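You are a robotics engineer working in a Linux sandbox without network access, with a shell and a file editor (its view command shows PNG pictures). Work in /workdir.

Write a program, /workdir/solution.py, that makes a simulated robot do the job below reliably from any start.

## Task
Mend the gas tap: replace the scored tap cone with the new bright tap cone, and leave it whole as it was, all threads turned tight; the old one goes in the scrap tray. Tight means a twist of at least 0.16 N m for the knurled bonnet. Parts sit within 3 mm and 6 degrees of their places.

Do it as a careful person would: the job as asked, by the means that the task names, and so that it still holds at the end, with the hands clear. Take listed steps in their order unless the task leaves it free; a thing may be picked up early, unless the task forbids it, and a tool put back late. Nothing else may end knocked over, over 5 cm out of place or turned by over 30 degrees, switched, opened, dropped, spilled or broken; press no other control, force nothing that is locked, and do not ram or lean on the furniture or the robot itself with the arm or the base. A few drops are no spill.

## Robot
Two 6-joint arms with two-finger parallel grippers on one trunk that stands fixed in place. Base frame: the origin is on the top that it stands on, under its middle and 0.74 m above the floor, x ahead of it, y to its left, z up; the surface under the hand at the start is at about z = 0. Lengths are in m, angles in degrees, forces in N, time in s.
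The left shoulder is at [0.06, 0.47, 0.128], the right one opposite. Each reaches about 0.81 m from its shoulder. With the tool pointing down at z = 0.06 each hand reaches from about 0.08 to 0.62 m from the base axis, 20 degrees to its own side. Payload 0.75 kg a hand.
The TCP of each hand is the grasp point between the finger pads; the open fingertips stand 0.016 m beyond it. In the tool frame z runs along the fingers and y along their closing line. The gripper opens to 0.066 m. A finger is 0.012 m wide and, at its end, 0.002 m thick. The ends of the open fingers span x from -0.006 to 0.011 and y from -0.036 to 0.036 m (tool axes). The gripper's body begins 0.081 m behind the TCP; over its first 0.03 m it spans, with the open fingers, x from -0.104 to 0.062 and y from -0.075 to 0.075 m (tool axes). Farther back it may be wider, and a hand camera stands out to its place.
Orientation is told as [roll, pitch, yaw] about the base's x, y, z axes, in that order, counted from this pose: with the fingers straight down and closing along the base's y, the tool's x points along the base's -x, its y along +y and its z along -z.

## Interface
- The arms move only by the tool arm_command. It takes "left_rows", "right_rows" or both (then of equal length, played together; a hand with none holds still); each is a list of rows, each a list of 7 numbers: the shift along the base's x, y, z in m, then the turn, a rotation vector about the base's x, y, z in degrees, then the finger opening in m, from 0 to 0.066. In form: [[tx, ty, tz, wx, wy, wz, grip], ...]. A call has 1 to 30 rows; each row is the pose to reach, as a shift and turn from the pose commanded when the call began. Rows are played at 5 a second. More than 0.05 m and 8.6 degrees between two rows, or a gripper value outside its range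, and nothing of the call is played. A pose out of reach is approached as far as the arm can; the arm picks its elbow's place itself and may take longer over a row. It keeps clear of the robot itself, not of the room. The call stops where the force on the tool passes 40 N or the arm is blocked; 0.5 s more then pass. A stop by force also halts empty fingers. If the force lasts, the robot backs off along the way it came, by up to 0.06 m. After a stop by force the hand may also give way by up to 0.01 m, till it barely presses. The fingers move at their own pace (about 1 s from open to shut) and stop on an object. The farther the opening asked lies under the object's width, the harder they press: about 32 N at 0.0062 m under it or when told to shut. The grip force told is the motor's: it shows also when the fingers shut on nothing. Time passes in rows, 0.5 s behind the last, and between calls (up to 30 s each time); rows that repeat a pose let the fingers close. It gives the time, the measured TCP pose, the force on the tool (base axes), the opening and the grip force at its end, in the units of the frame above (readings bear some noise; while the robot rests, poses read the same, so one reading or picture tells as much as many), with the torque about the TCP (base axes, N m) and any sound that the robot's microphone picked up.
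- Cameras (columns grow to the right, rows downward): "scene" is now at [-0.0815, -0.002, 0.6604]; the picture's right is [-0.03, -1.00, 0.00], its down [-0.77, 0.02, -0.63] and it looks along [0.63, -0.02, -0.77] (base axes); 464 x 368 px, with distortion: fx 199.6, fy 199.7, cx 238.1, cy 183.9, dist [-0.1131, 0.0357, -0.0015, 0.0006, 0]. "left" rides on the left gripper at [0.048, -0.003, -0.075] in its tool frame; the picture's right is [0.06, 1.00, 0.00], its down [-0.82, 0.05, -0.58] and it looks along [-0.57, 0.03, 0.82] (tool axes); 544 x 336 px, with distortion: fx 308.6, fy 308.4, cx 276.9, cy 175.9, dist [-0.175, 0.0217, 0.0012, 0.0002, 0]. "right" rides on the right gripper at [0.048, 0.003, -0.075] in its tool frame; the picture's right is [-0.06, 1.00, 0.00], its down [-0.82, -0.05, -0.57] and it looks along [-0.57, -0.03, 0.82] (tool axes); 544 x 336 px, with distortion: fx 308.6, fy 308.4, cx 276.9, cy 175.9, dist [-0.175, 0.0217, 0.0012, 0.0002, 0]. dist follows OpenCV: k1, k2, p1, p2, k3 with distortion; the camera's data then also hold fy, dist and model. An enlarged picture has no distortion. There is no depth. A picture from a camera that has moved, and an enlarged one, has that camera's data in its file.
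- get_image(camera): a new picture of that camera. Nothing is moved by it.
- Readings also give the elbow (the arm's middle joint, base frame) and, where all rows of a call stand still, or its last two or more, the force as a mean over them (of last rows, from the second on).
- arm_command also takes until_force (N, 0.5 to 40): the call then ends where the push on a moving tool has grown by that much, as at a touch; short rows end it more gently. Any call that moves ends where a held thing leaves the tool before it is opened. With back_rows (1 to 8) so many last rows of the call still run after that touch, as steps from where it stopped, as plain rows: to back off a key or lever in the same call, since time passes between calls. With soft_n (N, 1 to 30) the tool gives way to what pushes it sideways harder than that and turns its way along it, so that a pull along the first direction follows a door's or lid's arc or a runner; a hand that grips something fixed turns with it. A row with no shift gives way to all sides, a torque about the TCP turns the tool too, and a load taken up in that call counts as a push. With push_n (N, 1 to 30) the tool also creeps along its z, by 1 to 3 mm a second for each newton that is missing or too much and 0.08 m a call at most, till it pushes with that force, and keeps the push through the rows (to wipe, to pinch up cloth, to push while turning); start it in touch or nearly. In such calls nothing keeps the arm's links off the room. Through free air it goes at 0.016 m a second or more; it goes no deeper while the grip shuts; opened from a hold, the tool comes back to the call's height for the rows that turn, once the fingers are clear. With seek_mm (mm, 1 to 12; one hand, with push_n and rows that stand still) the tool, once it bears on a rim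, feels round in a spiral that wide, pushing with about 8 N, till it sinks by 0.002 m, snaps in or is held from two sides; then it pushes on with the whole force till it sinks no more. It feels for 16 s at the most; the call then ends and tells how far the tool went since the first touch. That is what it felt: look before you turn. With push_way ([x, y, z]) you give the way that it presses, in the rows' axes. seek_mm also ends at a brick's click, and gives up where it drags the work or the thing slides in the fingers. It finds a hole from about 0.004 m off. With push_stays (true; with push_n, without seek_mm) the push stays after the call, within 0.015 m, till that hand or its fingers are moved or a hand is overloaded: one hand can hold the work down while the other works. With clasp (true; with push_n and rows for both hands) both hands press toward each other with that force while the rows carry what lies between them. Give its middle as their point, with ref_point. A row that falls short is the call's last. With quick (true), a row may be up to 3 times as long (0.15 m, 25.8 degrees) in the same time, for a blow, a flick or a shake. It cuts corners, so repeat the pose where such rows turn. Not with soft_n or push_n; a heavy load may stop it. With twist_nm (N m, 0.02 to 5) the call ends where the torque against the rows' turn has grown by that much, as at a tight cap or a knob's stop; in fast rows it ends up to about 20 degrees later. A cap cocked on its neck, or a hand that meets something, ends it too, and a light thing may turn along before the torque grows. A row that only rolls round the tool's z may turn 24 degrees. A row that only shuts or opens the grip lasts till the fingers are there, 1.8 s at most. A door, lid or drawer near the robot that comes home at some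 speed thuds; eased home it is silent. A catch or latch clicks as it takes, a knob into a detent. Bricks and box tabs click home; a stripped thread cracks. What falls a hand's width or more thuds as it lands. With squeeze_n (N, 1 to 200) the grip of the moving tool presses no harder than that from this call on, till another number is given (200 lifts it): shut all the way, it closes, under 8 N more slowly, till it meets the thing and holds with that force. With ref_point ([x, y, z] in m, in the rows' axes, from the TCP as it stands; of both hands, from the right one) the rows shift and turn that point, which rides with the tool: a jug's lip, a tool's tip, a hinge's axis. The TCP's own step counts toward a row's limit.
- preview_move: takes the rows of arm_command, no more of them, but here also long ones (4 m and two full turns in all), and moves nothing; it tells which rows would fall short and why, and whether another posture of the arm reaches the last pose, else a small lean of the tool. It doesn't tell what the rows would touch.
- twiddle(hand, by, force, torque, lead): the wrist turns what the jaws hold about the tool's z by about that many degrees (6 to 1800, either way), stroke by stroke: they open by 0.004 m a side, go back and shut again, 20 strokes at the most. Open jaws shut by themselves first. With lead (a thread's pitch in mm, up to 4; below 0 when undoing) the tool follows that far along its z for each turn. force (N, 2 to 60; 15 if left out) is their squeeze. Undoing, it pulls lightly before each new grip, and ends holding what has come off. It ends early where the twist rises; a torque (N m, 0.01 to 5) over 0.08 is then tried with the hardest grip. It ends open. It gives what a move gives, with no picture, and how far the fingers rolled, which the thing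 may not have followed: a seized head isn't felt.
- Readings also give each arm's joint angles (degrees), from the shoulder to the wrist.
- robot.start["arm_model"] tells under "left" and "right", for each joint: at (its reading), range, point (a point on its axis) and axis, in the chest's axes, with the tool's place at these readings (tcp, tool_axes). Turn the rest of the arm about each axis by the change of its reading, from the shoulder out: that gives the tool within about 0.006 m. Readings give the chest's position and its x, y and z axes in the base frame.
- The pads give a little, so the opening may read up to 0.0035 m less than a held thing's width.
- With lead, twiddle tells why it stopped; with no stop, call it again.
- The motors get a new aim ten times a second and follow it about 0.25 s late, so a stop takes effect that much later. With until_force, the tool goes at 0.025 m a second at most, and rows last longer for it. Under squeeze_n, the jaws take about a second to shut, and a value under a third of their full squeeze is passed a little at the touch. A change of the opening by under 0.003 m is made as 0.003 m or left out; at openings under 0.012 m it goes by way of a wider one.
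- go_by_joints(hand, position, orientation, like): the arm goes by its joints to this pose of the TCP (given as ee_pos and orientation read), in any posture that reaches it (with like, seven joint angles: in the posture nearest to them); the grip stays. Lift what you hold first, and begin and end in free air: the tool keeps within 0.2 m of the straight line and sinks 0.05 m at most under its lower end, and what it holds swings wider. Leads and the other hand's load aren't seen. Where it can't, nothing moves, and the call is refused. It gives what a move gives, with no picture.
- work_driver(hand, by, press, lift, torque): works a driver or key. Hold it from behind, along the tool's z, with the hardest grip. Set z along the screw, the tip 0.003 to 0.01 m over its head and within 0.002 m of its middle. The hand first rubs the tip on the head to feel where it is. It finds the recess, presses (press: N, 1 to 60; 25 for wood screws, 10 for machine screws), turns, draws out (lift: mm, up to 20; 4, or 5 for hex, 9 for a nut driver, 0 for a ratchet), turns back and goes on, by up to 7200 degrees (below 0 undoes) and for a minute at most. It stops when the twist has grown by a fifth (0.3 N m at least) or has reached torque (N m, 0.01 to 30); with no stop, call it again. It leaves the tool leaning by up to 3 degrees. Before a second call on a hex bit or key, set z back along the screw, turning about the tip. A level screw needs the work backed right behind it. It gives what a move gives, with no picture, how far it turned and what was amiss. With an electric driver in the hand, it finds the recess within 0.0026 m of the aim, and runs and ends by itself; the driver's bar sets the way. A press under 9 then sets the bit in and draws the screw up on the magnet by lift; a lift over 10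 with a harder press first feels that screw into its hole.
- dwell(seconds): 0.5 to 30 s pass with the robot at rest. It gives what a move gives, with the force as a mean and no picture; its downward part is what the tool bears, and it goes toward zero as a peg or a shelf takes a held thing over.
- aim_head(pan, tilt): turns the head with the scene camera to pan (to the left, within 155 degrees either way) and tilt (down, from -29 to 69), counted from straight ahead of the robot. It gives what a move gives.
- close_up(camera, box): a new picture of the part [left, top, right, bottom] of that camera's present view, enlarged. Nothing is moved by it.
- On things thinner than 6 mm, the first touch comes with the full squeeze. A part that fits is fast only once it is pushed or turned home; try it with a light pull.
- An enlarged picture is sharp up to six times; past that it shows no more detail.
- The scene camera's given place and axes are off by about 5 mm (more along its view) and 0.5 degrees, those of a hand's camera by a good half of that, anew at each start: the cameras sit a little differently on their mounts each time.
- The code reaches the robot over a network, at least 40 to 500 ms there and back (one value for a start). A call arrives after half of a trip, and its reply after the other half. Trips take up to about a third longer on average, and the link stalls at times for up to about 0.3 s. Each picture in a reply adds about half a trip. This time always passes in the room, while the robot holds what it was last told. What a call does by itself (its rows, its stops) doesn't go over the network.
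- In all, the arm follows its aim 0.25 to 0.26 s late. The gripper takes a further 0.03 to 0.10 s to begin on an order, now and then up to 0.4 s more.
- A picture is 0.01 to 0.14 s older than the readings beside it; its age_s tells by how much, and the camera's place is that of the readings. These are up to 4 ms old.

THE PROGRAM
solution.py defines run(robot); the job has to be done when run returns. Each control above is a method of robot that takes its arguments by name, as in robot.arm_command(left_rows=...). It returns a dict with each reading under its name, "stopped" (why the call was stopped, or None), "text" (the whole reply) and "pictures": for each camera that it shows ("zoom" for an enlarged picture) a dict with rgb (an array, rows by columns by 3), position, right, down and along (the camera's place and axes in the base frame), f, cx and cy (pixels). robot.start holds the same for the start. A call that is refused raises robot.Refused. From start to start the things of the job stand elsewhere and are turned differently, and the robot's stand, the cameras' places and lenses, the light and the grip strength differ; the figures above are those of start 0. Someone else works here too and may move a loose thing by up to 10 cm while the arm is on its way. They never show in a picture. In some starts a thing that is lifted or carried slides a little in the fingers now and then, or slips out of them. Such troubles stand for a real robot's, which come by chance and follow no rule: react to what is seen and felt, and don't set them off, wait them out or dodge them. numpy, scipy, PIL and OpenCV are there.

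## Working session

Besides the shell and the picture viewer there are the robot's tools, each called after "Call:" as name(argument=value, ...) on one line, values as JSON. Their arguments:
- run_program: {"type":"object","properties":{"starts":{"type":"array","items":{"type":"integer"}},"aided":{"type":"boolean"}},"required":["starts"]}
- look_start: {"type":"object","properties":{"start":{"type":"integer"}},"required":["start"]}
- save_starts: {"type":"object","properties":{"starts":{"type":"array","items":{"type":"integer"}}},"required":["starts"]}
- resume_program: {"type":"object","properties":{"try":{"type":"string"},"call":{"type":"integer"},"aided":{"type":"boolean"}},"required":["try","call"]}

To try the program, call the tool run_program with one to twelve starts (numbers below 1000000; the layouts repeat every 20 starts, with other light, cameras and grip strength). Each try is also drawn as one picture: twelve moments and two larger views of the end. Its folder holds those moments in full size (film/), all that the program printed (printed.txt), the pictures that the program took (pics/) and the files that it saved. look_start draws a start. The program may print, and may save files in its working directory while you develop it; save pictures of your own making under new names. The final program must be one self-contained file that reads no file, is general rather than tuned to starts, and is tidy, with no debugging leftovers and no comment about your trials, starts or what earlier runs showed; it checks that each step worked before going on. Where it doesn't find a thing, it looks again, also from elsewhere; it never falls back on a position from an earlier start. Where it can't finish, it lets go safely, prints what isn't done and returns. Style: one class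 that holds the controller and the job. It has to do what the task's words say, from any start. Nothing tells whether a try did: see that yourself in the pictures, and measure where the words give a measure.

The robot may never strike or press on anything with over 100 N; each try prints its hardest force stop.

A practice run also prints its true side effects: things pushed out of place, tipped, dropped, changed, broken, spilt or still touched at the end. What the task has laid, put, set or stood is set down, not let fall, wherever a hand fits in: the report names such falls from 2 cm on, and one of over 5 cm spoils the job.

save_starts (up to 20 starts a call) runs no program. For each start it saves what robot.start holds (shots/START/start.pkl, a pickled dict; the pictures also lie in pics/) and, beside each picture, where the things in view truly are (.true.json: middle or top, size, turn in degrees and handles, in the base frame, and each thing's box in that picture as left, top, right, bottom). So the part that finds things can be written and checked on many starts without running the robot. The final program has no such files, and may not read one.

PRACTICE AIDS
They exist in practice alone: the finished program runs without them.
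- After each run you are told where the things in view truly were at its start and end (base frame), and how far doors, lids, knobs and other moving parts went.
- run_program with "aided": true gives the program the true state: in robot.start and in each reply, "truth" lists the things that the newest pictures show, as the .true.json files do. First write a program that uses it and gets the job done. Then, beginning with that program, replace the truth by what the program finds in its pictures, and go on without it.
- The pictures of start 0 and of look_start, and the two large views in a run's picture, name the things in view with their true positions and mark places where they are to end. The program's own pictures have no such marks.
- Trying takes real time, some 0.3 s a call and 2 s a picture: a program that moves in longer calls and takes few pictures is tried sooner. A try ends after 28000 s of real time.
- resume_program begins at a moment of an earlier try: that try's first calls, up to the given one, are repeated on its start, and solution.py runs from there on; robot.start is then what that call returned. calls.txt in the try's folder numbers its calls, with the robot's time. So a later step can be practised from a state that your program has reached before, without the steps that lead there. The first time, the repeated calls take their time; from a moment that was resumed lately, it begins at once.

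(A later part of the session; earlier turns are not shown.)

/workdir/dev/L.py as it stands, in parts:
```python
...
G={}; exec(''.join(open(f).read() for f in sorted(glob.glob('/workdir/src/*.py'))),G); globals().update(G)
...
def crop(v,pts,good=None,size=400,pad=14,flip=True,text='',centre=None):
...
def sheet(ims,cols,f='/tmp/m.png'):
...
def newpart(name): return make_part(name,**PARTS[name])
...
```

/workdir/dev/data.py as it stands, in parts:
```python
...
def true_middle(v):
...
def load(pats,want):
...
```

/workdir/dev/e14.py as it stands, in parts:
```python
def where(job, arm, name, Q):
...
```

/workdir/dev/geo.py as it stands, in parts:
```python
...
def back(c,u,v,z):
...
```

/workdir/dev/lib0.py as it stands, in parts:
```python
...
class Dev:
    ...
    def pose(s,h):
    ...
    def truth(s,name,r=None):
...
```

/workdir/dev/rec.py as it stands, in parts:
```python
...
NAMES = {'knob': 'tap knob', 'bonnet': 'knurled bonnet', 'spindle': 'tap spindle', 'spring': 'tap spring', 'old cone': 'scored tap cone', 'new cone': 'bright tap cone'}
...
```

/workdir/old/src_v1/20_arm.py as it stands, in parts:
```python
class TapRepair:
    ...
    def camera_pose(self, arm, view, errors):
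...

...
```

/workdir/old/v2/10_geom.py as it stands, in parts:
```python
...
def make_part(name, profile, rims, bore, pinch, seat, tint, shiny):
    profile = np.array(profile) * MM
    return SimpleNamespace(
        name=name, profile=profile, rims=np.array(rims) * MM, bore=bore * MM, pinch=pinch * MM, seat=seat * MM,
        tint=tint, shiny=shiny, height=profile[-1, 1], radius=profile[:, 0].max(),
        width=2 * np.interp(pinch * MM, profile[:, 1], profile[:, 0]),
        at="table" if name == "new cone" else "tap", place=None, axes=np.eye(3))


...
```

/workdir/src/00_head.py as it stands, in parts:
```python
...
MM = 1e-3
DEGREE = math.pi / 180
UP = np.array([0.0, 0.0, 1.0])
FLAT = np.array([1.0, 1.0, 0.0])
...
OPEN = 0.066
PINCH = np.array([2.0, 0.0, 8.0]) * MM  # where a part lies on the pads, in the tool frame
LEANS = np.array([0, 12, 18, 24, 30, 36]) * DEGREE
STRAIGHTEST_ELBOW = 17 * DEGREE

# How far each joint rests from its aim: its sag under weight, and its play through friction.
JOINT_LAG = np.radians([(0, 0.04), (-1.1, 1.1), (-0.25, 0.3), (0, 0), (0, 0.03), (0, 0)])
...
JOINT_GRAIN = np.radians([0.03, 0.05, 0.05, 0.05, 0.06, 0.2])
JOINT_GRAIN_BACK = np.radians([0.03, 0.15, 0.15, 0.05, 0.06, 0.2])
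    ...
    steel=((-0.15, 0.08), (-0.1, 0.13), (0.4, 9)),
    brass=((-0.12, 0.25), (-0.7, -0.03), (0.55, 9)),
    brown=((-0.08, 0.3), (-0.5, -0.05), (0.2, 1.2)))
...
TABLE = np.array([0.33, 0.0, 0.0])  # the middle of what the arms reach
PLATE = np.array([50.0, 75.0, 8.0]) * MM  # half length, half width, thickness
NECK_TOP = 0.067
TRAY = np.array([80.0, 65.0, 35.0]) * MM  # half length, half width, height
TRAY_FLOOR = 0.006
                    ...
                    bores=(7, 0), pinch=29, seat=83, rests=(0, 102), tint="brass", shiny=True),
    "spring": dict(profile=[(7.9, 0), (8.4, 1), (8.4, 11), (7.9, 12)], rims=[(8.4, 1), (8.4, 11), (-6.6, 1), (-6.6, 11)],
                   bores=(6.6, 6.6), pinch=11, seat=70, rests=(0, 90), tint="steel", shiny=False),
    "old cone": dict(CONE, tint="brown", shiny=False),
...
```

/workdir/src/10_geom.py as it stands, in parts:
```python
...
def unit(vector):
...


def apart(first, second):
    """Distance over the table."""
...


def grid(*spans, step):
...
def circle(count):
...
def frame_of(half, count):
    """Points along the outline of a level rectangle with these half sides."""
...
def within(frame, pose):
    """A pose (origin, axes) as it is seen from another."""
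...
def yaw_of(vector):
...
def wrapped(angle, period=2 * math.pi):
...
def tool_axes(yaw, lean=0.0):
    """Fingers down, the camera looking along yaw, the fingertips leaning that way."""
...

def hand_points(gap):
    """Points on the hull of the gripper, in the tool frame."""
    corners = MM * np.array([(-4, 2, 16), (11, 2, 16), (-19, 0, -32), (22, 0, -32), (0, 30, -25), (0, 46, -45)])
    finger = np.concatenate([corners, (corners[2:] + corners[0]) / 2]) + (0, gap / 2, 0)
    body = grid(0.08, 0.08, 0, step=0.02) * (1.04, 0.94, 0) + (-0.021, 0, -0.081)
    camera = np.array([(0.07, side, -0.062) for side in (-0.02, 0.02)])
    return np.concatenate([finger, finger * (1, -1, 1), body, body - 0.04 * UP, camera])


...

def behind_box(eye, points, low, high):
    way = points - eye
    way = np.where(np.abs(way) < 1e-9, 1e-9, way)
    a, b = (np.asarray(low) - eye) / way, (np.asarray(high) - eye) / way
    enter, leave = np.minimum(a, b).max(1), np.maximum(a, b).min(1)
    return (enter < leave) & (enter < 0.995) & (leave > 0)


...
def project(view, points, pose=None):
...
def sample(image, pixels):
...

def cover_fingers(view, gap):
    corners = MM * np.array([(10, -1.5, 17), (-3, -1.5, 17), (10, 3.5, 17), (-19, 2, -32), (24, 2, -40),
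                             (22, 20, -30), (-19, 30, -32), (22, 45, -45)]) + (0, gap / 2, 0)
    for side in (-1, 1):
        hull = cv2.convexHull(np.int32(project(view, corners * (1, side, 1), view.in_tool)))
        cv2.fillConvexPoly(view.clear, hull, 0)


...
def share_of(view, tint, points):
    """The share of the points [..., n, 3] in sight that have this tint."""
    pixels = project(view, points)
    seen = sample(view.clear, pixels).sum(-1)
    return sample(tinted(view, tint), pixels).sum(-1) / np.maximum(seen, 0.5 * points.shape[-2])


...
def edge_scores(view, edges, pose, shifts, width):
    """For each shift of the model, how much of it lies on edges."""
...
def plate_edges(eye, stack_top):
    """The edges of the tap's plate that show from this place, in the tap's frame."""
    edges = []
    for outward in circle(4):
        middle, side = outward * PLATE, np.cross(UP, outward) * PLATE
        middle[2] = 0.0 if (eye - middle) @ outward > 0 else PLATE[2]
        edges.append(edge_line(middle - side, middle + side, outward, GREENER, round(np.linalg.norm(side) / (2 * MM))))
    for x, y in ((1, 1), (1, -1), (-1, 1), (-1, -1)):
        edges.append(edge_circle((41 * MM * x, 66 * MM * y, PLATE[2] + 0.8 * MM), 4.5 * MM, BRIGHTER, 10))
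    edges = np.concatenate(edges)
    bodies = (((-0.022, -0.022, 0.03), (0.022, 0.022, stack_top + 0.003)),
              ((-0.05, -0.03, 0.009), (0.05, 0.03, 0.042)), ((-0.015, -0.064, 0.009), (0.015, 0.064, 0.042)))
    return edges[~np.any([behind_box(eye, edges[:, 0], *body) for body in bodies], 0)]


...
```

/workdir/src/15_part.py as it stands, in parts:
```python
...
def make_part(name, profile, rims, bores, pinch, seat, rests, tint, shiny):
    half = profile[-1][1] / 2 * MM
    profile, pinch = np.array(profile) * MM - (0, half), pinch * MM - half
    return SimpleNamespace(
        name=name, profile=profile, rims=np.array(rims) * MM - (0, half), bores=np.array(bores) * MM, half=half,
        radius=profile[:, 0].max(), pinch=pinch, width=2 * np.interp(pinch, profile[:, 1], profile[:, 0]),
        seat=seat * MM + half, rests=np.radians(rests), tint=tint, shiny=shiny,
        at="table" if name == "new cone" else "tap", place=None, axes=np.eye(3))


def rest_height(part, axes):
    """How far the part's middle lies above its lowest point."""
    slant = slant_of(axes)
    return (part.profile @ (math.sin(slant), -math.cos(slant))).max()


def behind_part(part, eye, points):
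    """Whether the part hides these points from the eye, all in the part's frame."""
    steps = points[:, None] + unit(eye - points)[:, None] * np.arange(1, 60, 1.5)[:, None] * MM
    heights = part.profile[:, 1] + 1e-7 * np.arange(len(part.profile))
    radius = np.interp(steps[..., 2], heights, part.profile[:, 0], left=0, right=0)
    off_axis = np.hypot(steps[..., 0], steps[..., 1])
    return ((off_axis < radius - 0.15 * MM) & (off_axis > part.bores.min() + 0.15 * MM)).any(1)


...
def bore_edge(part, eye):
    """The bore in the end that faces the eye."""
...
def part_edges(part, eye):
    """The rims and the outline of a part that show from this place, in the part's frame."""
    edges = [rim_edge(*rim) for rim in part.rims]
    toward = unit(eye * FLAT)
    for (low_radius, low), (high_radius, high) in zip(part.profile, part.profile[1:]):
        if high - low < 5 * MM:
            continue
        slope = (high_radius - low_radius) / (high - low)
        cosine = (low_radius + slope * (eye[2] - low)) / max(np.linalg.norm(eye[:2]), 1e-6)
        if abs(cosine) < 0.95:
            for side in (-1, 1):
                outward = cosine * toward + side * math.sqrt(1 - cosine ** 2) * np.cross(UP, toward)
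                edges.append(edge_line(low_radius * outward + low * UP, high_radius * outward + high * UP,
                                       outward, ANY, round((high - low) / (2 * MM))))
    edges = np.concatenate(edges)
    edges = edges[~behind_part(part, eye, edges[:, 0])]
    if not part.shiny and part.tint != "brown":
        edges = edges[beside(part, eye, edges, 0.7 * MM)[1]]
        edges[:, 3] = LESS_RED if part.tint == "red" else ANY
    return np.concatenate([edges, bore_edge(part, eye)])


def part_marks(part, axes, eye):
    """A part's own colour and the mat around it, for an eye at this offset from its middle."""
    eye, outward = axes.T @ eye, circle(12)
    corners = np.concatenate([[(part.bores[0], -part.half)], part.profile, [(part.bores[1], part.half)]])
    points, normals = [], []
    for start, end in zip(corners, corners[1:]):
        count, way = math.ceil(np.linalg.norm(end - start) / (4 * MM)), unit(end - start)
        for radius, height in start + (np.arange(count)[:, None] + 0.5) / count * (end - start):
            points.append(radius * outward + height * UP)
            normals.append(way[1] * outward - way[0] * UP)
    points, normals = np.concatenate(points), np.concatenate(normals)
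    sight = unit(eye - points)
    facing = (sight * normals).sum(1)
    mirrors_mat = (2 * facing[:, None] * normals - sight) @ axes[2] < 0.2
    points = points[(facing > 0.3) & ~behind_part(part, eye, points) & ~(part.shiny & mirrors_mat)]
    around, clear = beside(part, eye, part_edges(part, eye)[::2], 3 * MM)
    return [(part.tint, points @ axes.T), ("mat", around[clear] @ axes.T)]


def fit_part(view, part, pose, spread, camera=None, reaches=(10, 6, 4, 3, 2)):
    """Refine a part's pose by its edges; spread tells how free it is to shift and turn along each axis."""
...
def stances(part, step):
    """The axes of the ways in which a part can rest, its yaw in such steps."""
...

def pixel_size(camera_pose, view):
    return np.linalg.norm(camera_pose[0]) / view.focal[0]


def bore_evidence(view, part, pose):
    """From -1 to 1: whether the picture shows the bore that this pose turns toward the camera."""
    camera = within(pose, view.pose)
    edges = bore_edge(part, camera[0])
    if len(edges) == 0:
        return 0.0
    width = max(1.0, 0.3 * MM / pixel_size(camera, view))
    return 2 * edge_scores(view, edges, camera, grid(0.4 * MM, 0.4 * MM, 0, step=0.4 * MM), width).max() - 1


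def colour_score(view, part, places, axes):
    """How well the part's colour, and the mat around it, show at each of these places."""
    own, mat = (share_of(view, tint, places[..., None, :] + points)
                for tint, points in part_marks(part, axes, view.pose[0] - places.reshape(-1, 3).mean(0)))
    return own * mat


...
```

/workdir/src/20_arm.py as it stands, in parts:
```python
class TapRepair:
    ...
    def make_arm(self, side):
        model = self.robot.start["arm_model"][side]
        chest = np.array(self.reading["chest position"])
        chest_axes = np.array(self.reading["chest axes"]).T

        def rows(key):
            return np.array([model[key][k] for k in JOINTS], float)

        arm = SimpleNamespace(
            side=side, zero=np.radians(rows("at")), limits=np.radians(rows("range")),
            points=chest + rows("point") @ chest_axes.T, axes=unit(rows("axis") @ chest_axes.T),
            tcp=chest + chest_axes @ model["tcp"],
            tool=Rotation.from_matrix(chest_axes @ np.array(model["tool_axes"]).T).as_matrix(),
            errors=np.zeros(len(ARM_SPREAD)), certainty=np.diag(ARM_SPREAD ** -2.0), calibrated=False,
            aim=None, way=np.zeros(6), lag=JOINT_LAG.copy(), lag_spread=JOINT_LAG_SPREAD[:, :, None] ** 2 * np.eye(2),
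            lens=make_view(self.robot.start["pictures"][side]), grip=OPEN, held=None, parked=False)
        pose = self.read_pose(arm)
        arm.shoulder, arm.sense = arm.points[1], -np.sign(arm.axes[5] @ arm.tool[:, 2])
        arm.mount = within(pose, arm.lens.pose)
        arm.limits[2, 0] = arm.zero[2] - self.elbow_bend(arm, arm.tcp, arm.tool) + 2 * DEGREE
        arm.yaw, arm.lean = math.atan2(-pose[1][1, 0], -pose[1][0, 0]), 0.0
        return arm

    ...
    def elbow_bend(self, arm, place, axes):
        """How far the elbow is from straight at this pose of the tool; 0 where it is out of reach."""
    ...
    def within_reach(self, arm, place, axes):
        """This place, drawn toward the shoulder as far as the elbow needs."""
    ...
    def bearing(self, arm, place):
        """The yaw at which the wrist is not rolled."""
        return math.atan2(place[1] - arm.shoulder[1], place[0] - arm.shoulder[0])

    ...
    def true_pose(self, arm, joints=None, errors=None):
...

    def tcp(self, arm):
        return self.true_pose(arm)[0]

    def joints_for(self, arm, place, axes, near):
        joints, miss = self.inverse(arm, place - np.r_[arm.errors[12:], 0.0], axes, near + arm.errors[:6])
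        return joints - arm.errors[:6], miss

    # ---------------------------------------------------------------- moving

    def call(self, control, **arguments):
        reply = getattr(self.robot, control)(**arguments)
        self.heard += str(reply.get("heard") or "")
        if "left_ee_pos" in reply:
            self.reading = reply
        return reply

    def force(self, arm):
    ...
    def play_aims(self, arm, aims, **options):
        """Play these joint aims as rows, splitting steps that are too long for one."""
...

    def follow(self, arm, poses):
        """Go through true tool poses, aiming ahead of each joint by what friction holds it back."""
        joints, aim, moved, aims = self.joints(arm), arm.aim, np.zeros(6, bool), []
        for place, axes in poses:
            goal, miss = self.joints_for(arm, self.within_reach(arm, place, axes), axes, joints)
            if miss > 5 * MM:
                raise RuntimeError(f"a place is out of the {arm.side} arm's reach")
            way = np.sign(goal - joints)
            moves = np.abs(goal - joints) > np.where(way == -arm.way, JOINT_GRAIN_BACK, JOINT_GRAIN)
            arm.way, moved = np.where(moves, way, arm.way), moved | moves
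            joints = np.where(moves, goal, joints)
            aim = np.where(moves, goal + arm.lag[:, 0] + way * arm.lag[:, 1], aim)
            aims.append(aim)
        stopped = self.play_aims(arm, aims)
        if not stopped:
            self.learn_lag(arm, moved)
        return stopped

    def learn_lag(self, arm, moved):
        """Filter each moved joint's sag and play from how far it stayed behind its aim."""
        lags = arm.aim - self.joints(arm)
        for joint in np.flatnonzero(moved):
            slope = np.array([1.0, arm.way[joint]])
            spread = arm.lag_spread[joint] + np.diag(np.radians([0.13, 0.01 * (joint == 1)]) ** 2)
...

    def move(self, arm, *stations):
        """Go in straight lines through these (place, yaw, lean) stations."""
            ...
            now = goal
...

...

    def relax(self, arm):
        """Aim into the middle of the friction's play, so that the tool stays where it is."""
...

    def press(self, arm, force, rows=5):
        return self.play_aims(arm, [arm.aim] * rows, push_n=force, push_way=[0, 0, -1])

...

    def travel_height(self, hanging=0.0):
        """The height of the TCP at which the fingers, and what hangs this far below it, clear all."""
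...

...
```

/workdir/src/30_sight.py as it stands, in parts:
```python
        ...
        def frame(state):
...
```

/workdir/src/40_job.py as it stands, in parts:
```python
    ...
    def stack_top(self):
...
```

```bash
cd /workdir && python3 - <<'E'
s=open('src/00_head.py').read()
s=s.replace("brass=((-0.12, 0.25), (-0.7, -0.03), (0.55, 9))","brass=((-0.12, 0.25), (-0.7, 0.01), (0.55, 9))")
s=s.replace("(-6.6, 1), (-6.6, 11)],\n                   bores=(6.6, 6.6)","(-6.9, 0.5), (-6.9, 11)],\n                   bores=(6.9, 6.9)")
open('src/00_head.py','w').write(s)
s=open('src/10_geom.py').read()
s=s.replace("np.maximum(seen, 0.5 * points.shape[-2])","np.maximum(seen, 0.5 * points.shape[-2] + 1e-6)")
open('src/10_geom.py','w').write(s)
s=open('src/15_part.py').read()
s=s.replace('''    edges = bore_edge(part, camera[0])
    if len(edges) == 0:
        return 0.0
''','''    edges = bore_edge(part, camera[0])
    if len(edges) == 0:
        through = grid(part.bores.min(), part.bores.min(), 0, step=MM)
        through = through[apart(through, 0) < part.bores.min() - MM]
        through = through[~behind_part(part, camera[0], through) & ~behind_part(part, -camera[0], through)]
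        return 2 * share_of(view, "mat", pose[0] + through @ pose[1].T) - 1 if len(through) > 10 else 0.0
''')
open('src/15_part.py','w').write(s)
E
cd dev; export OMP_NUM_THREADS=1 OPENBLAS_NUM_THREADS=1; time python3 spot.py zoom spring,spindle;  time python3 spot.py scene
```

```text
spindle 24 ok 24 good [0.4  0.57 0.86] bad [0.1  0.2  0.23] t 0.4
spring 24 ok 24 good [0.34 0.37 0.76] bad [0.44 0.55 0.56] t 0.2
030s27#168  spindle  t102 z 8 BAD | - | 0.38 s102 d 77 [0.62 0.52 0.35]
030s35#203  spring   t  0 z 7 BAD | 0.53 s  0 d  1 [ 0.83  0.88 -0.55] | 0.75 s 90 d  2 [0.88 0.85 0.  ]
bonnet 8 ok 8 good [0.64 0.79 1.19] bad [0.46 0.56 0.59] t 3.1
knob 8 ok 8 good [0.81 0.83 0.93] bad [0.35 0.93 0.93] t 1.2
old cone 8 ok 8 good [0.62 0.62 0.7 ] bad [0.26 0.4  0.55] t 2.0
spindle 8 ok 7 good [0.   0.26 0.62] bad [0.35 0.41 0.44] t 2.6
spring 8 ok 7 good [0.44 0.5  0.7 ] bad [0.6  0.76 0.78] t 1.5
real	0m9.376s
user	0m16.536s
sys	0m0.662s

real	0m43.342s
user	1m17.649s
sys	0m5.317s
```

View /tmp/m.png

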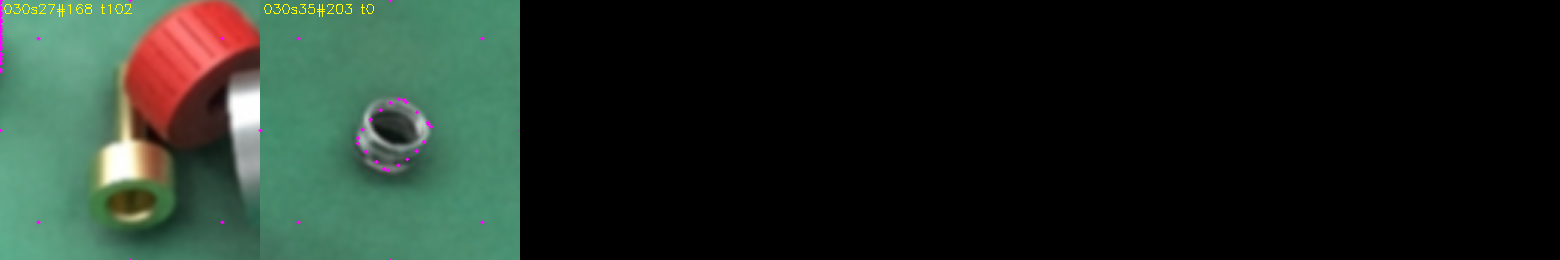

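```bash
cd /workdir/dev && python3 - <<'E'
from data import *
vs=load(['029_*[0-9]'],lambda v:v.part.name=='new cone' and v.cam=='zoom' and hasattr(v,'gap') and v.stack[-2] in('approach','carry'))
print(len(vs))
ims=[]
part=newpart('new cone')
for v in vs[:36]:
    p,t=true_middle(v); yaw=v.truth[NAMES['new cone']]['yaw']
    e=v.pose[0]-p
    pts=project(v,p+0.021*circle(4)@v.pose[1].T)
    ims.append(crop(v,pts,size=220,pad=4,text='%s %s\nrel %.0f el %.0f'%(v.tag,v.stack[-2][:3],wrapped(yaw*DEGREE-yaw_of(e),math.pi)/DEGREE,math.degrees(math.asin(unit(e)[2])))))
sheet(ims,7)
E
```

```text
36
```

View /tmp/m.png

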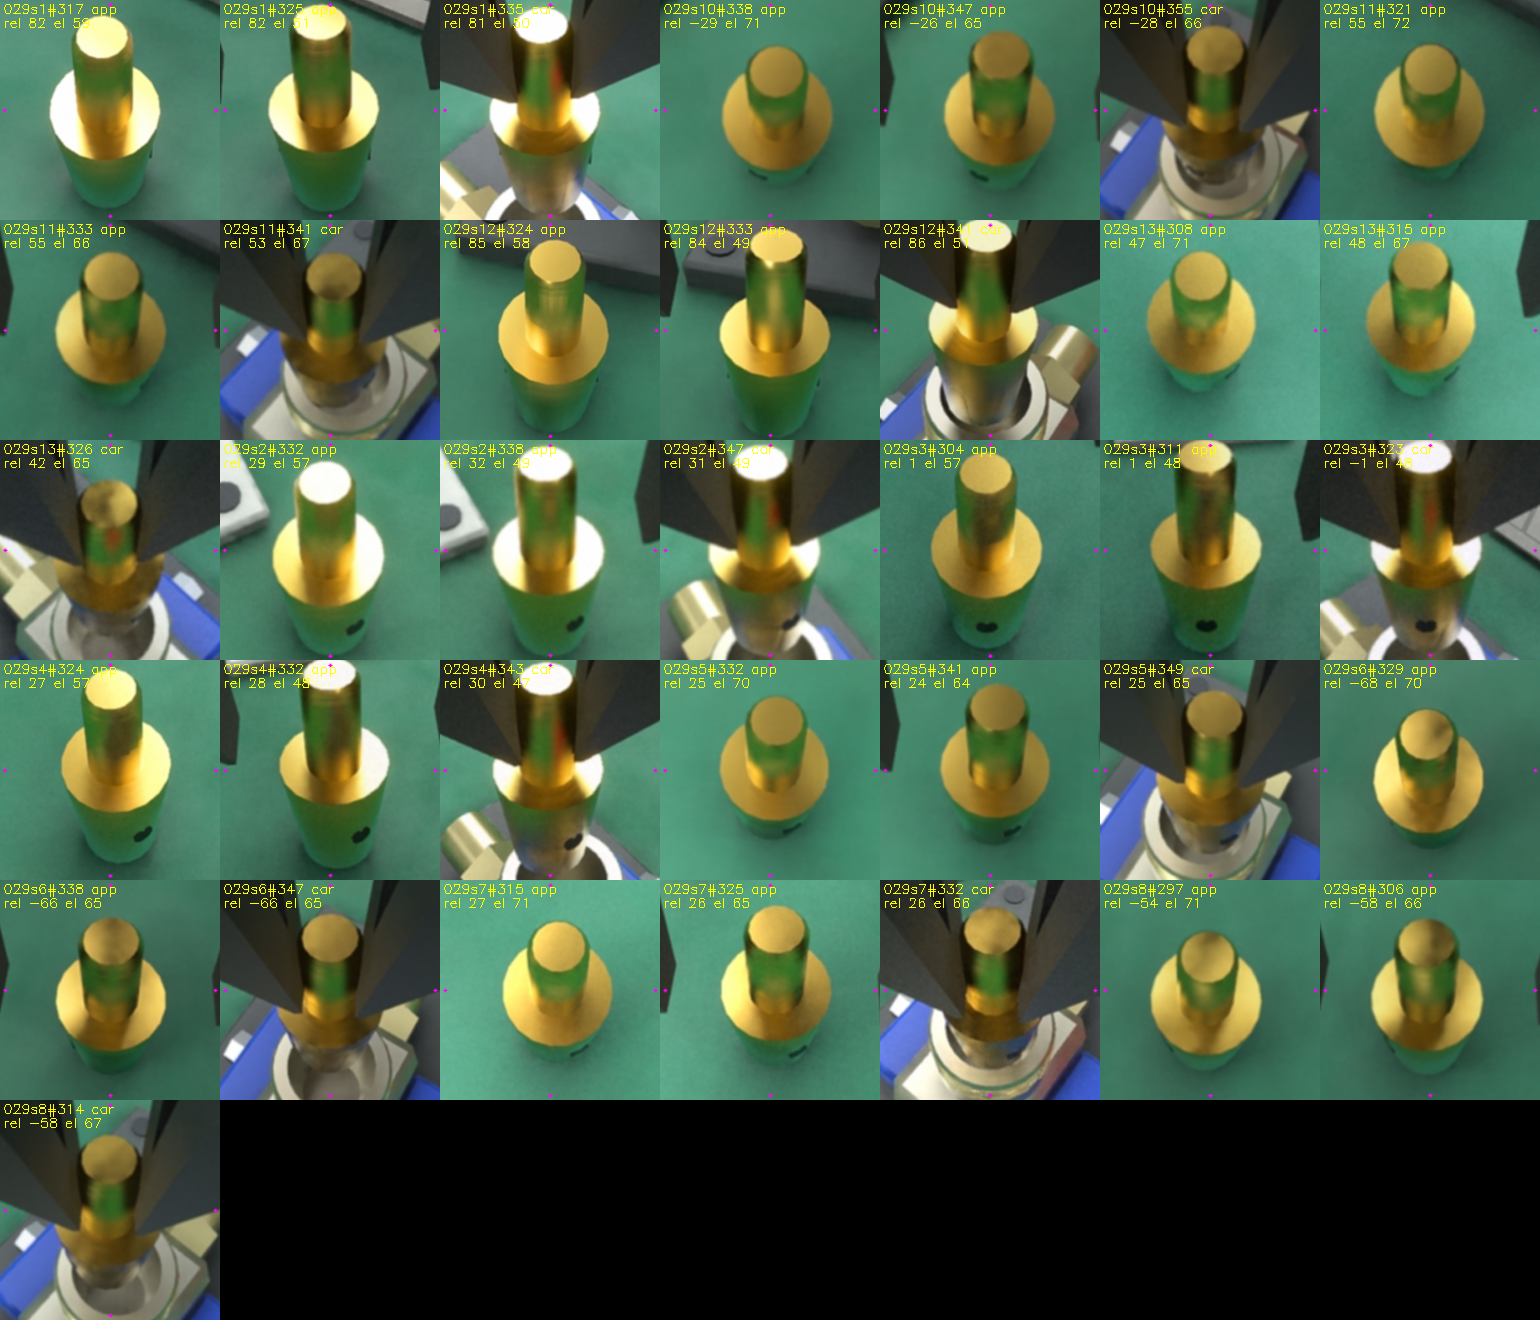

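```bash
cd /workdir && cat >> src/15_part.py <<'E'


def passage_of(view, part):
    """The yaw of an upright cone's cross hole, where it shows as a dark spot on the taper."""
    yaws = yaw_of(view.pose[0] - part.place) + np.radians(np.arange(-54, 55))

    def light(radius):
        across, height = radius * circle(12).T[:2] + [[0], [PASSAGE - part.half]]
        off_axis = np.interp(height, part.profile[:, 1], part.profile[:, 0])
        angles = yaws[:, None] + across / off_axis
        points = np.stack(np.broadcast_arrays(off_axis * np.cos(angles), off_axis * np.sin(angles), height), -1)
        return sample(view.image, project(view, part.place + points)).sum(-1)

    contrast = 1 - (light(0.6 * MM) + light(1.2 * MM)).mean(1) / 2 / np.percentile(light(3.5 * MM), 30, axis=1)
    if contrast.max() > CUT:
        return yaws[contrast > 0.85 * contrast.max()].mean()
    return None
E
cd dev && python3 - <<'E'
from data import *
vs=load(['029_*[0-9]'],lambda v:v.part.name=='new cone' and v.cam=='zoom' and hasattr(v,'gap') and v.stack[-2] in('approach',))
P=[]
for v in vs:
    part=newpart('new cone'); p,t=true_middle(v); p[:2]=v.part.place[:2]
    f=fit_part(v,part,(p,np.eye(3)),[2*MM,2*MM,MM,0,0,0]); part.place=f.place; P.append(part)
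for h in (12,13,14,15,16):
    G['PASSAGE']=h*MM; row=[]
    for v,part in zip(vs,P):
        yaw=v.truth[NAMES['new cone']]['yaw']*DEGREE; e=v.pose[0]-part.place
        c=0
        for c in np.arange(.8,-.2,-.05):
            G['CUT']=c; y=passage_of(v,part)
            if y is not None: break
        row.append('%d/%d:%.2f,%s'%(wrapped(yaw-yaw_of(e),math.pi)/DEGREE,math.degrees(math.asin(unit(e)[2])),c,'-' if y is None or y!=y else '%.0f'%(wrapped(y-yaw,math.pi)/DEGREE)))
    print(h,' '.join(row))
E
```

```text
12 81/58:-0.00,-75 81/51:-0.00,-74 -27/71:0.10,5 -23/65:0.25,2 55/72:0.05,-8 54/66:0.10,-6 85/58:0.10,86 85/49:0.05,83 44/70:0.05,88 45/66:0.05,-6 29/57:0.40,1 31/49:0.45,4 0/56:0.60,0 0/48:0.70,-0 28/56:0.45,2 29/48:0.55,3 25/69:0.20,-5 24/64:0.30,-2 -69/71:-0.00,68 -66/65:-0.00,61 28/71:0.05,-6 27/65:0.15,-2 -55/72:-0.00,61 -58/66:0.05,5
13 81/58:-0.00,-75 81/51:-0.00,-74 -27/71:0.05,6 -23/65:0.15,3 55/72:0.05,-8 54/66:0.05,-9 85/58:0.10,87 85/49:0.05,85 44/70:0.05,89 45/66:-0.00,-25 29/57:0.30,0 31/49:0.35,2 0/56:0.45,0 0/48:0.55,-0 28/56:0.35,-1 29/48:0.40,2 25/69:0.10,-7 24/64:0.15,-2 -69/71:-0.00,72 -66/65:-0.00,61 28/71:-0.00,-35 27/65:-0.05,- -55/72:-0.00,89 -58/66:-0.00,6
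14 81/58:-0.00,-71 81/51:-0.00,-74 -27/71:-0.00,52 -23/65:0.05,3 55/72:0.05,-9 54/66:0.05,-8 85/58:0.10,88 85/49:0.05,86 44/70:0.05,90 45/66:-0.00,89 29/57:0.15,-2 31/49:0.15,-1 0/56:0.25,-0 0/48:0.30,-1 28/56:0.05,-3 29/48:0.15,1 25/69:0.05,-11 24/64:0.05,-12 -69/71:-0.00,72 -66/65:0.05,62 28/71:-0.00,-25 27/65:-0.00,-33 -55/72:-0.00,-77 -58/66:-0.00,58
15 81/58:-0.00,-62 81/51:-0.00,-73 -27/71:-0.00,74 -23/65:-0.00,77 55/72:0.05,-10 54/66:-0.00,-22 85/58:0.10,88 85/49:0.05,86 44/70:-0.00,-89 45/66:-0.00,-90 29/57:-0.00,-37 31/49:-0.00,-39 0/56:0.05,-5 0/48:0.05,-6 28/56:-0.00,-50 29/48:-0.00,-39 25/69:-0.00,-16 24/64:0.05,-13 -69/71:-0.00,71 -66/65:0.05,63 28/71:-0.00,-29 27/65:-0.00,-25 -55/72:-0.00,-77 -58/66:-0.00,5
16 81/58:-0.00,-66 81/51:-0.00,-72 -27/71:-0.00,73 -23/65:-0.00,78 55/72:-0.00,-11 54/66:-0.00,-69 85/58:0.05,85 85/49:0.05,87 44/70:-0.00,89 45/66:-0.00,-33 29/57:-0.00,-35 31/49:-0.00,-39 0/56:-0.00,-39 0/48:-0.00,-23 28/56:-0.00,-41 29/48:-0.00,-38 25/69:-0.00,-21 24/64:-0.00,-16 -69/71:-0.00,71 -66/65:-0.00,63 28/71:-0.00,-28 27/65:-0.00,-25 -55/72:-0.00,-78 -58/66:-0.00,4<string>:562: RuntimeWarning: Mean of empty slice.
numpy/_core/_methods.py:144: RuntimeWarning: invalid value encountered in scalar divide
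  ret = ret.dtype.type(ret / rcount)
```

```bash
cd /workdir/dev && python3 - <<'E'
from L import *
import re
st=pickle.load(open('/workdir/shots/0/start.pkl','rb'))
print(st['arm_model']['left']['range'])
F={}
for f in sorted(glob.glob('/workdir/runs/029_*[0-9]')):
    calls=pickle.load(open(f+'/calls.pkl','rb'))
    for i,(n,k,r) in enumerate(calls):
        if n=='arm_command' and 'push_n' not in k and 'twist_nm' not in k:
            side='left' if 'left_rows' in k else 'right'; rows=np.array(k[side+'_rows'])
            if len(rows)==1 and 0.001<abs(rows[0,2])<0.012:
                F.setdefault(('up' if rows[0,2]>0 else 'down',rows[0,6]>0),[]).append(r[side+'_wrist_force'])
for k,v in F.items():
    v=np.array(v); print(k,len(v),'Fz',np.percentile(v[:,2],[0,1,10,50,90,99,100]),'|F|',np.percentile(np.linalg.norm(v,axis=1),[50,90,99]))
E
```

```text
[[-175.0, 175.0], [-104.0, 70.0], [0.0, 0.0], [2.0, 178.0], [-175.0, 175.0], [-105.0, 126.0], [-175.0, 175.0]]
('up', np.True_) 738 Fz [-6.3  -5.9  -5.1  -3.9   0.5   2.36  4.5 ] |F| [ 4.74 12.41 16.97]
('down', np.True_) 884 Fz [-3.7  -2.62  0.2   2.8   3.7   4.3   4.9 ] |F| [ 3.83 12.25 16.18]
('down', np.False_) 1171 Fz [-4.9 -2.7  1.3  2.6  3.6  5.  16.8] |F| [ 3.35  9.3  16.11]
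('up', np.False_) 689 Fz [-7.4  -6.8  -5.92 -4.6   0.1   4.54  7.3 ] |F| [ 5.37 11.98 17.26]
```

```bash
cd /workdir/dev && python3 - <<'E' 2>/dev/null
from data import *
vs=load(['029_*[0-9]'],lambda v:v.part.name=='new cone' and v.cam=='zoom' and hasattr(v,'gap') and v.stack[-2] in('approach',))
P=[]
for v in vs:
    part=newpart('new cone'); p,t=true_middle(v); p[:2]=v.part.place[:2]
    f=fit_part(v,part,(p,np.eye(3)),[2*MM,2*MM,MM,0,0,0]); part.place=f.place; P.append(part)
for h in (10,11,11.5):
    G['PASSAGE']=h*MM; row=[]
    for v,part in zip(vs,P):
        yaw=v.truth[NAMES['new cone']]['yaw']*DEGREE; e=v.pose[0]-part.place
        c=0
        for c in np.arange(.8,-.2,-.05):
            G['CUT']=c; y=passage_of(v,part)
            if y is not None: break
        row.append('%d/%d:%.2f,%s'%(wrapped(yaw-yaw_of(e),math.pi)/DEGREE,math.degrees(math.asin(unit(e)[2])),c,'-' if y is None or y!=y else '%.0f'%(wrapped(y-yaw,math.pi)/DEGREE)))
    print(h,' '.join(row))
E
```

```text
10 81/58:-0.00,-79 81/51:-0.00,-74 -27/71:0.15,2 -23/65:0.35,-3 55/72:0.05,-6 54/66:0.10,-4 85/58:0.05,84 85/49:0.05,84 44/70:0.05,-51 45/66:0.15,-2 29/57:0.45,9 31/49:0.35,9 0/56:0.50,0 0/48:0.45,0 28/56:0.55,9 29/48:0.50,9 25/69:0.30,-1 24/64:0.35,2 -69/71:-0.00,70 -66/65:-0.00,64 28/71:0.20,-3 27/65:0.35,1 -55/72:-0.00,55 -58/66:-0.00,4
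11 81/58:-0.00,-81 81/51:-0.00,-75 -27/71:0.15,4 -23/65:0.35,0 55/72:0.05,-7 54/66:0.10,-5 85/58:0.05,86 85/49:0.05,85 44/70:0.05,-80 45/66:0.10,-4 29/57:0.45,5 31/49:0.50,7 0/56:0.60,-0 0/48:0.65,0 28/56:0.50,5 29/48:0.55,6 25/69:0.25,-3 24/64:0.35,-1 -69/71:-0.00,69 -66/65:-0.00,62 28/71:0.10,-4 27/65:0.25,-0 -55/72:-0.00,45 -58/66:0.05,4
11.5 81/58:-0.00,-81 81/51:-0.00,-75 -27/71:0.15,5 -23/65:0.30,1 55/72:0.05,-8 54/66:0.10,-6 85/58:0.05,86 85/49:0.05,85 44/70:0.05,87 45/66:0.10,-5 29/57:0.45,3 31/49:0.50,5 0/56:0.60,0 0/48:0.70,-0 28/56:0.50,3 29/48:0.55,5 25/69:0.25,-4 24/64:0.35,-2 -69/71:-0.00,69 -66/65:-0.00,61 28/71:0.10,-5 27/65:0.20,-2 -55/72:-0.00,55 -58/66:0.05,5
```

```bash
cd /workdir && python3 - <<'E'
s=open('src/00_head.py').read()
s=s.replace('''LEANS = np.array([0, 12, 18, 24, 30, 36]) * DEGREE
''','''FINGERTIPS = np.array([(-4.0, 0.0, 16.0), (11.0, 0.0, 16.0)]) * MM
LEANS = np.radians([0, 12, 18, 24, 30, 36])
TIPPING_LEANS = np.radians(np.arange(-52, 66, 4))  # for tipping a fallen part up
TWISTS = np.radians(np.arange(-120, 121, 15))
''')
s=s.replace('''PLATE = np.array''','''PASSAGE = 12.3 * MM  # height of a cone's cross hole
PLATE = np.array''')
s=s.replace('''TRAY = np.array''','''# The clamp's jaws and the pipes on the plate, as boxes from the table up with these half sides.
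FITTINGS = np.array([(50.0, 30.0, 42.0), (15.0, 64.0, 42.0)]) * MM
TRAY = np.array''')
open('src/00_head.py','w').write(s)

s=open('src/10_geom.py').read()
a=s.index('def hand_points'); b=s.index('def behind_box')
s=s[:a]+'''def signed_slant(axes, yaw):
    """The slant of these axes toward this yaw."""
    return math.atan2(axes[:2, 2] @ (math.cos(yaw), math.sin(yaw)), axes[2, 2])


def finger_hull(gap):
    """Points on the outside of the fingers, in the tool frame."""
    tips = FINGERTIPS + (0, 2 * MM, 0)
    roots = MM * np.array([(-19, 0, -32), (22, 0, -32), (0, 30, -25), (0, 46, -45)])
    finger = np.concatenate([tips + share * (root - tips) for root in roots for share in (0, 0.2, 0.5, 1)]) + (0, gap / 2, 0)
    return np.concatenate([finger, finger * (1, -1, 1)])


def body_hull():
    """Points on the outside of the gripper's body, its camera and the wrist, in the tool frame."""
    face = grid(0.08, 0.08, 0, step=0.02) * (1.04, 0.94, 0) + (-0.021, 0, -0.081)
    camera = np.array([(0.066, side, -0.068) for side in (-0.02, 0.02)])
    wrist = [0.055 * circle(8) - depth * UP for depth in (0.16, 0.2, 0.24)]
    return np.concatenate([face, frame_of((0.083, 0.075), 16) + (-0.021, 0, -0.12), camera, *wrist])


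def box_distance(points, centre, axes, half):
    beyond = np.abs((points - centre) @ axes) - half
    return np.linalg.norm(np.maximum(beyond, 0), axis=-1) + np.minimum(beyond.max(-1), 0)


'''+s[b:]
s=s.replace('''def cover_fingers(view, gap):''','''def cover(view, points, pose=None):
    """Rule out the part of a picture that lies within the hull of these points."""
    origin, axes = pose or view.pose
    if ((points - origin) @ axes[:, 2]).min() > 0.01:
        cv2.fillConvexPoly(view.clear, cv2.convexHull(np.int32(project(view, points, pose))), 0)


def cover_fingers(view, gap):''')
s=s.replace('''        hull = cv2.convexHull(np.int32(project(view, corners * (1, side, 1), view.in_tool)))
        cv2.fillConvexPoly(view.clear, hull, 0)''','''        cover(view, corners * (1, side, 1), view.in_tool)''')
s=s.replace('''    bodies = (((-0.022, -0.022, 0.03), (0.022, 0.022, stack_top + 0.003)),
              ((-0.05, -0.03, 0.009), (0.05, 0.03, 0.042)), ((-0.015, -0.064, 0.009), (0.015, 0.064, 0.042)))''','''    bodies = [((-0.022, -0.022, 0.03), (0.022, 0.022, stack_top + 0.003))]
    bodies += [(-half * FLAT + (PLATE[2] + MM) * UP, half) for half in FITTINGS]''')
open('src/10_geom.py','w').write(s)

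s=open('src/15_part.py').read()
s=s.replace("seat=seat * MM + half,","seat=seat * MM,")
s=s.replace('''at="table" if name == "new cone" else "tap", place=None, axes=np.eye(3))''','''at="table" if name == "new cone" else "tap", place=None, axes=np.eye(3), seen=name != "new cone", failed=[])''')
s=s.replace('''def behind_part(''','''def part_hull(part, pose, margin):
    rings = [(radius + margin) * circle(12) + height * (1 + margin / part.half) * UP for radius, height in part.profile]
    return pose[0] + np.concatenate(rings) @ pose[1].T


def behind_part(''',1)
s=s.replace('''    """A part's own colour and the mat around it, for an eye at this offset from its middle."""''','''    """Points in a part's own colour and points around it, for an eye at this offset from its middle."""''')
s=s.replace('''    return [(part.tint, points @ axes.T), ("mat", around[clear] @ axes.T)]''','''    return points @ axes.T, around[clear] @ axes.T''')
a=s.index('def colour_score')
s=s[:a]+'''def colour_score(view, part, places, axes, ground):
    """How well the part's colour, and the ground's around it, show at each of these places."""
    own, around = part_marks(part, axes, view.pose[0] - places.reshape(-1, 3).mean(0))
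    return share_of(view, part.tint, places[..., None, :] + own) * share_of(view, ground, places[..., None, :] + around)


def spot_part(view, part, centre, reach, ground_at):
    """Points of the ground around a centre where something has the part's colour and size."""
    tile, found, chosen = grid(0.015, 0.015, 0, step=0.003), [], []
    tiles = centre * FLAT + grid(reach, reach, 0, step=0.03)
    for foot in tiles[share_of(view, part.tint, tiles[:, None] + tile + part.half * UP) > 0.03]:
        height, ground = ground_at(foot)
        for axes in stances(part, 45 * DEGREE):
            scores = colour_score(view, part, foot + tile + (height + rest_height(part, axes)) * UP, axes, ground)
            found.append((scores.max(), foot + tile[scores >= 0.98 * scores.max()].mean(0)))
    for score, foot in sorted(found, key=lambda entry: -entry[0]):
        if score > 0.15 and len(chosen) < 4 and all(apart(foot, other) > 0.025 for other in chosen):
            chosen.append(foot)
    return chosen


def identify(view, part, foot, ground_at):
    """The fit, with a score, that tells best how the part rests near this point of the ground."""
    height, ground = ground_at(foot)
    shifts, found, fits = grid(0.012, 0.012, 0, step=1.2 * MM), [], []
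    for axes in stances(part, 12 * DEGREE):
        middle = foot + (height + rest_height(part, axes)) * UP
        camera = within((middle, axes), view.pose)
        scores = edge_scores(view, part_edges(part, camera[0]), camera, shifts @ axes, in_pixels(view, camera, 0.8 * MM))
        scores = scores ** 2 * colour_score(view, part, middle + shifts, axes, ground)
        found.append((scores.max(), middle + shifts[scores.argmax()], axes))
    for _, place, axes in sorted(found, key=lambda entry: -entry[0])[:6]:
        fit = fit_part(view, part, (place, axes), (3 * MM, 3 * MM, MM, 0, 0, 0.2 * lies(axes)), reaches=(6, 4, 3, 2))
        evidence = bore_evidence(view, part, (fit.place, fit.axes), ground)
        fit.score = colour_score(view, part, fit.place, fit.axes, ground) * fit.support * (1 + 0.5 * evidence)
        fits.append(fit)
    return max(fits, key=lambda fit: fit.score)


def passage_of(view, part):
    """The yaw of an upright cone's cross hole, where it shows as a dark spot on the taper."""
    spots = grid(54, 3, step=1) * (DEGREE, 0.5 * MM) + (yaw_of(view.pose[0] - part.place), PASSAGE - part.half)

    def light(radius):
        heights = spots[:, 1:] + radius * circle(12)[:, 1]
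        off_axis = np.interp(heights, part.profile[:, 1], part.profile[:, 0])
        yaws = spots[:, :1] + radius * circle(12)[:, 0] / off_axis
        points = np.stack([off_axis * np.cos(yaws), off_axis * np.sin(yaws), heights], -1)
        return sample(view.image, project(view, part.place + points)).sum(-1) + 1

    contrast = 1 - (light(0.6 * MM) + light(1.2 * MM)).mean(1) / 2 / np.percentile(light(3.5 * MM), 30, axis=1)
    return spots[contrast > 0.85 * contrast.max(), 0].mean() if contrast.max() > 0.3 else None
'''
s=s.replace('''def pixel_size(camera_pose, view):
    return np.linalg.norm(camera_pose[0]) / view.focal[0]
''','''def in_pixels(view, camera, length):
    """A length at the origin as the camera sees it; a pixel at least."""
    return max(1.0, length * view.focal[0] / np.linalg.norm(camera[0]))
''')
s=s.replace("def bore_evidence(view, part, pose):","def bore_evidence(view, part, pose, ground):").replace('share_of(view, "mat", pose[0] + through','share_of(view, ground, pose[0] + through')
s=s.replace('''    width = max(1.0, 0.3 * MM / pixel_size(camera, view))
    return 2 * edge_scores(view, edges, camera, grid(0.4 * MM, 0.4 * MM, 0, step=0.4 * MM), width).max() - 1''','''    shifts = grid(0.4 * MM, 0.4 * MM, 0, step=0.4 * MM)
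    return 2 * edge_scores(view, edges, camera, shifts, in_pixels(view, camera, 0.3 * MM)).max() - 1''')
s=s.replace('''def rest_height(''','''def lies(axes):
    return abs(axes[2, 2]) < 0.7


def stands(axes):
    return axes[2, 2] >= 0.7


def rest_height(''',1)
s=s.replace('''    if not part.shiny and part.tint != "brown":
''','''    if part.name in ("knob", "spring"):  # their inner edges are too faint or too many
''')
open('src/15_part.py','w').write(s)

s=open('src/20_arm.py').read()
s=s.replace("grip=OPEN, held=None, parked=False)","grip=OPEN, held=None, parked=False, axis_seen=[])")
s=s.replace('''    # ---------------------------------------------------------------- moving
''','''    def can_be_at(self, arm, *stations):
        """Whether the arm takes up these (place, yaw, lean) stations with some way left in each joint."""
        if any(self.elbow_bend(arm, place, tool_axes(*angles)) < STRAIGHTEST_ELBOW for place, *angles in stations):
            return False
        place, yaw, _ = stations[0]
        joints = self.joints_for(arm, self.home(arm), tool_axes(yaw - self.bearing(arm, place) + self.bearing(arm, self.home(arm))),
                                 arm.easy)[0]
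        for place, *angles in stations:
            joints, miss = self.joints_for(arm, place, tool_axes(*angles), joints)
            if miss > MM or joints[4] < 20 * DEGREE or np.abs(joints[:, None] - arm.limits).min() < 4 * DEGREE:
                return False
        return True

    def home(self, arm):
        return arm.shoulder * (1, 0.76, 0) + (0.16, 0, 0.26)

    # ---------------------------------------------------------------- moving
''')
s=s.replace('''        arm.yaw, arm.lean = math.atan2(-pose[1][1, 0], -pose[1][0, 0]), 0.0
''','''        arm.yaw, arm.lean, arm.easy = yaw_of(-pose[1][:, 0]), 0.0, arm.zero
''')
s=s.replace("        return math.atan2(place[1] - arm.shoulder[1], place[0] - arm.shoulder[0])","        return yaw_of(place - arm.shoulder)")
a=s.index('    def follow'); b=s.index('    def learn_lag')
s=s[:a]+'''    def follow(self, arm, path):
        """Go through these joint angles, aiming ahead of each joint by what friction holds it back."""
        joints, aim, moved, aims = self.joints(arm), arm.aim, np.zeros(6, bool), []
        loaded = abs(self.force(arm)[2]) > 9
        for goal in path:
            way = np.sign(goal - joints)
            moves = np.abs(goal - joints) > np.where(way == -arm.way, JOINT_GRAIN_BACK, JOINT_GRAIN)
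            arm.way, moved = np.where(moves, way, arm.way), moved | moves
            joints = np.where(moves, goal, joints)
            aim = np.where(moves, goal + arm.lag[:, 0] + way * arm.lag[:, 1], aim)
            aims.append(aim)
        stopped = self.play_aims(arm, aims)
        if not (stopped or loaded or abs(self.force(arm)[2]) > 9):
            self.learn_lag(arm, moved)
        return stopped

'''+s[b:]
a=s.index('    def move(self'); b=s.index('    def relax')
s=s[:a]+'''    def poses_along(self, arm, stations):
        """Tool poses on straight lines through these (place, yaw, lean) stations."""
        now, poses = np.r_[self.tcp(arm), arm.yaw, arm.lean], []
        for station in stations:
            goal = np.r_[station]
            count = 1 + int(max(np.linalg.norm((goal - now)[:3]) / 0.02, np.linalg.norm((goal - now)[3:]) / 0.1))
            for step in np.linspace(now, goal, count + 1)[1:]:
                axes = tool_axes(*step[3:])
                poses.append((self.within_reach(arm, step[:3], axes), axes))
            now = goal
        return poses

    def move(self, arm, *stations):
        """Go through these stations; tells why not, where that fails."""
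        path = [self.joints(arm)]
        for pose in self.poses_along(arm, stations):
            joints, miss = self.joints_for(arm, *pose, path[-1])
            if miss > 5 * MM or np.abs(joints - path[-1]).max() > 0.6:
                return OUT_OF_REACH
            path.append(joints)
        stopped = self.follow(arm, path[1:])
        arm.yaw, arm.lean, arm.parked = *stations[-1][1:], False
        if stopped:
            place, axes = self.true_pose(arm)
            arm.yaw = self.bearing(arm, place) + wrapped(yaw_of(axes[:, 1]) - math.pi / 2 - self.bearing(arm, place))
            arm.lean = -signed_slant(-axes, arm.yaw)
        return stopped

    def slide(self, arm, place, step=5 * MM, most=13):
        """Go straight up or down to a place in short steps, steering out what friction leaves."""
        way = np.sign(place[2] - self.tcp(arm)[2])
        for _ in range(60):
            height = self.tcp(arm)[2]
            left = way * (place[2] - height)
            if left < 1.2 * MM:
                return None
            stride = min(step, max(left / 2, min(left, 2.5 * MM)))
            stopped = self.move(arm, (np.r_[place[:2], height + way * stride], arm.yaw, arm.lean))
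            if stopped or way * self.force(arm)[2] < -most:
                return stopped or "blocked"
        return "blocked"

    def settle(self, arm, place):
        """Correct the tool's place till it is right, and leave it at rest there."""
        for _ in range(6):
            miss = place - self.tcp(arm)
            if apart(miss, 0) < MM and abs(miss[2]) < 2 * MM:
                break
            self.move(arm, (place, arm.yaw, arm.lean))
        self.relax(arm)

'''+s[b:]
s=s.replace('''    def press(self, arm, force, rows=5):
        return self.play_aims(arm, [arm.aim] * rows, push_n=force, push_way=[0, 0, -1])''','''    def press(self, arm, force, rows=5, **options):
        return self.play_aims(arm, [arm.aim] * rows, push_n=force, push_way=[0, 0, -1], **options)''')
a=s.index('    def travel_height')
s=s[:a]+'''    def travel_height(self, lean, held=None):
        """The height of the TCP at which the hand, and the part that it may hold, clear the tap."""
        hull = np.concatenate([FINGERTIPS, body_hull()] + ([part_hull(held, held.in_tool, 0)] if held else []))
        return self.stack_top() + 0.014 + max(0.022, -(hull @ tool_axes(0, lean)[2]).min())

    def travel(self, arm, place, yaw, lean):
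        """Go up, over and down to a station, with the other arm out of the way."""
        for other in self.arms:
            if other is not arm:
                self.park(other)
        return self.move_over(arm, place, yaw, lean)

    def move_over(self, arm, place, yaw, lean):
        """Take the straight way; where that is barred, the way by a place in front of the shoulder."""
        now = self.tcp(arm)
        height = max(self.travel_height(angle, arm.held) for angle in (arm.lean, lean, 0))
        start, end = (np.r_[point[:2], max(point[2], height)] for point in (now, place))
        hub = arm.shoulder * FLAT + 0.33 * unit(((now + place) / 2 - arm.shoulder) * FLAT + (0.1, 0, 0)) + height * UP
        for detour in ([], [(hub, arm.yaw, 0.0), (hub, yaw, 0.0)]):
            route = [(start, arm.yaw, arm.lean), *detour, (end, yaw, lean)]
            if detour or min(self.room(pose, self.walls()) for pose in self.poses_along(arm, route)) > 0.004:
                stopped = self.move(arm, *route, (place, yaw, lean))
                if stopped != OUT_OF_REACH:
                    return stopped
        return OUT_OF_REACH

    def park(self, arm):
        for _ in range(2):
            if not arm.parked:
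                arm.parked = not self.move_over(arm, self.home(arm), self.bearing(arm, self.home(arm)), 0.0)
'''
open('src/20_arm.py','w').write(s)
s=open('src/00_head.py').read()
s=s.replace("STRAIGHTEST_ELBOW = 17 * DEGREE\n","STRAIGHTEST_ELBOW = 17 * DEGREE\nOUT_OF_REACH = \"out of reach\"\n")
open('src/00_head.py','w').write(s)
E
grep -n "stopped" -r runs/029_*/log.txt | head -0; grep -h '!!' runs/029_*/log.txt | sed 's/.*t [0-9.]* //' | sed 's/[0-9.]\+/N/g' | sort | uniq -c
```

```text
     12  pop
     10  snap
      6 stopped in row N (left hand): the torque grew by the amount asked; the commanded pose is now the measured one 
      1 stopped in row N (right hand): the held thing left the tool; the commanded pose is now the measured one 
      5 stopped in row N (right hand): the torque grew by the amount asked; the commanded pose is now the measured one 
```

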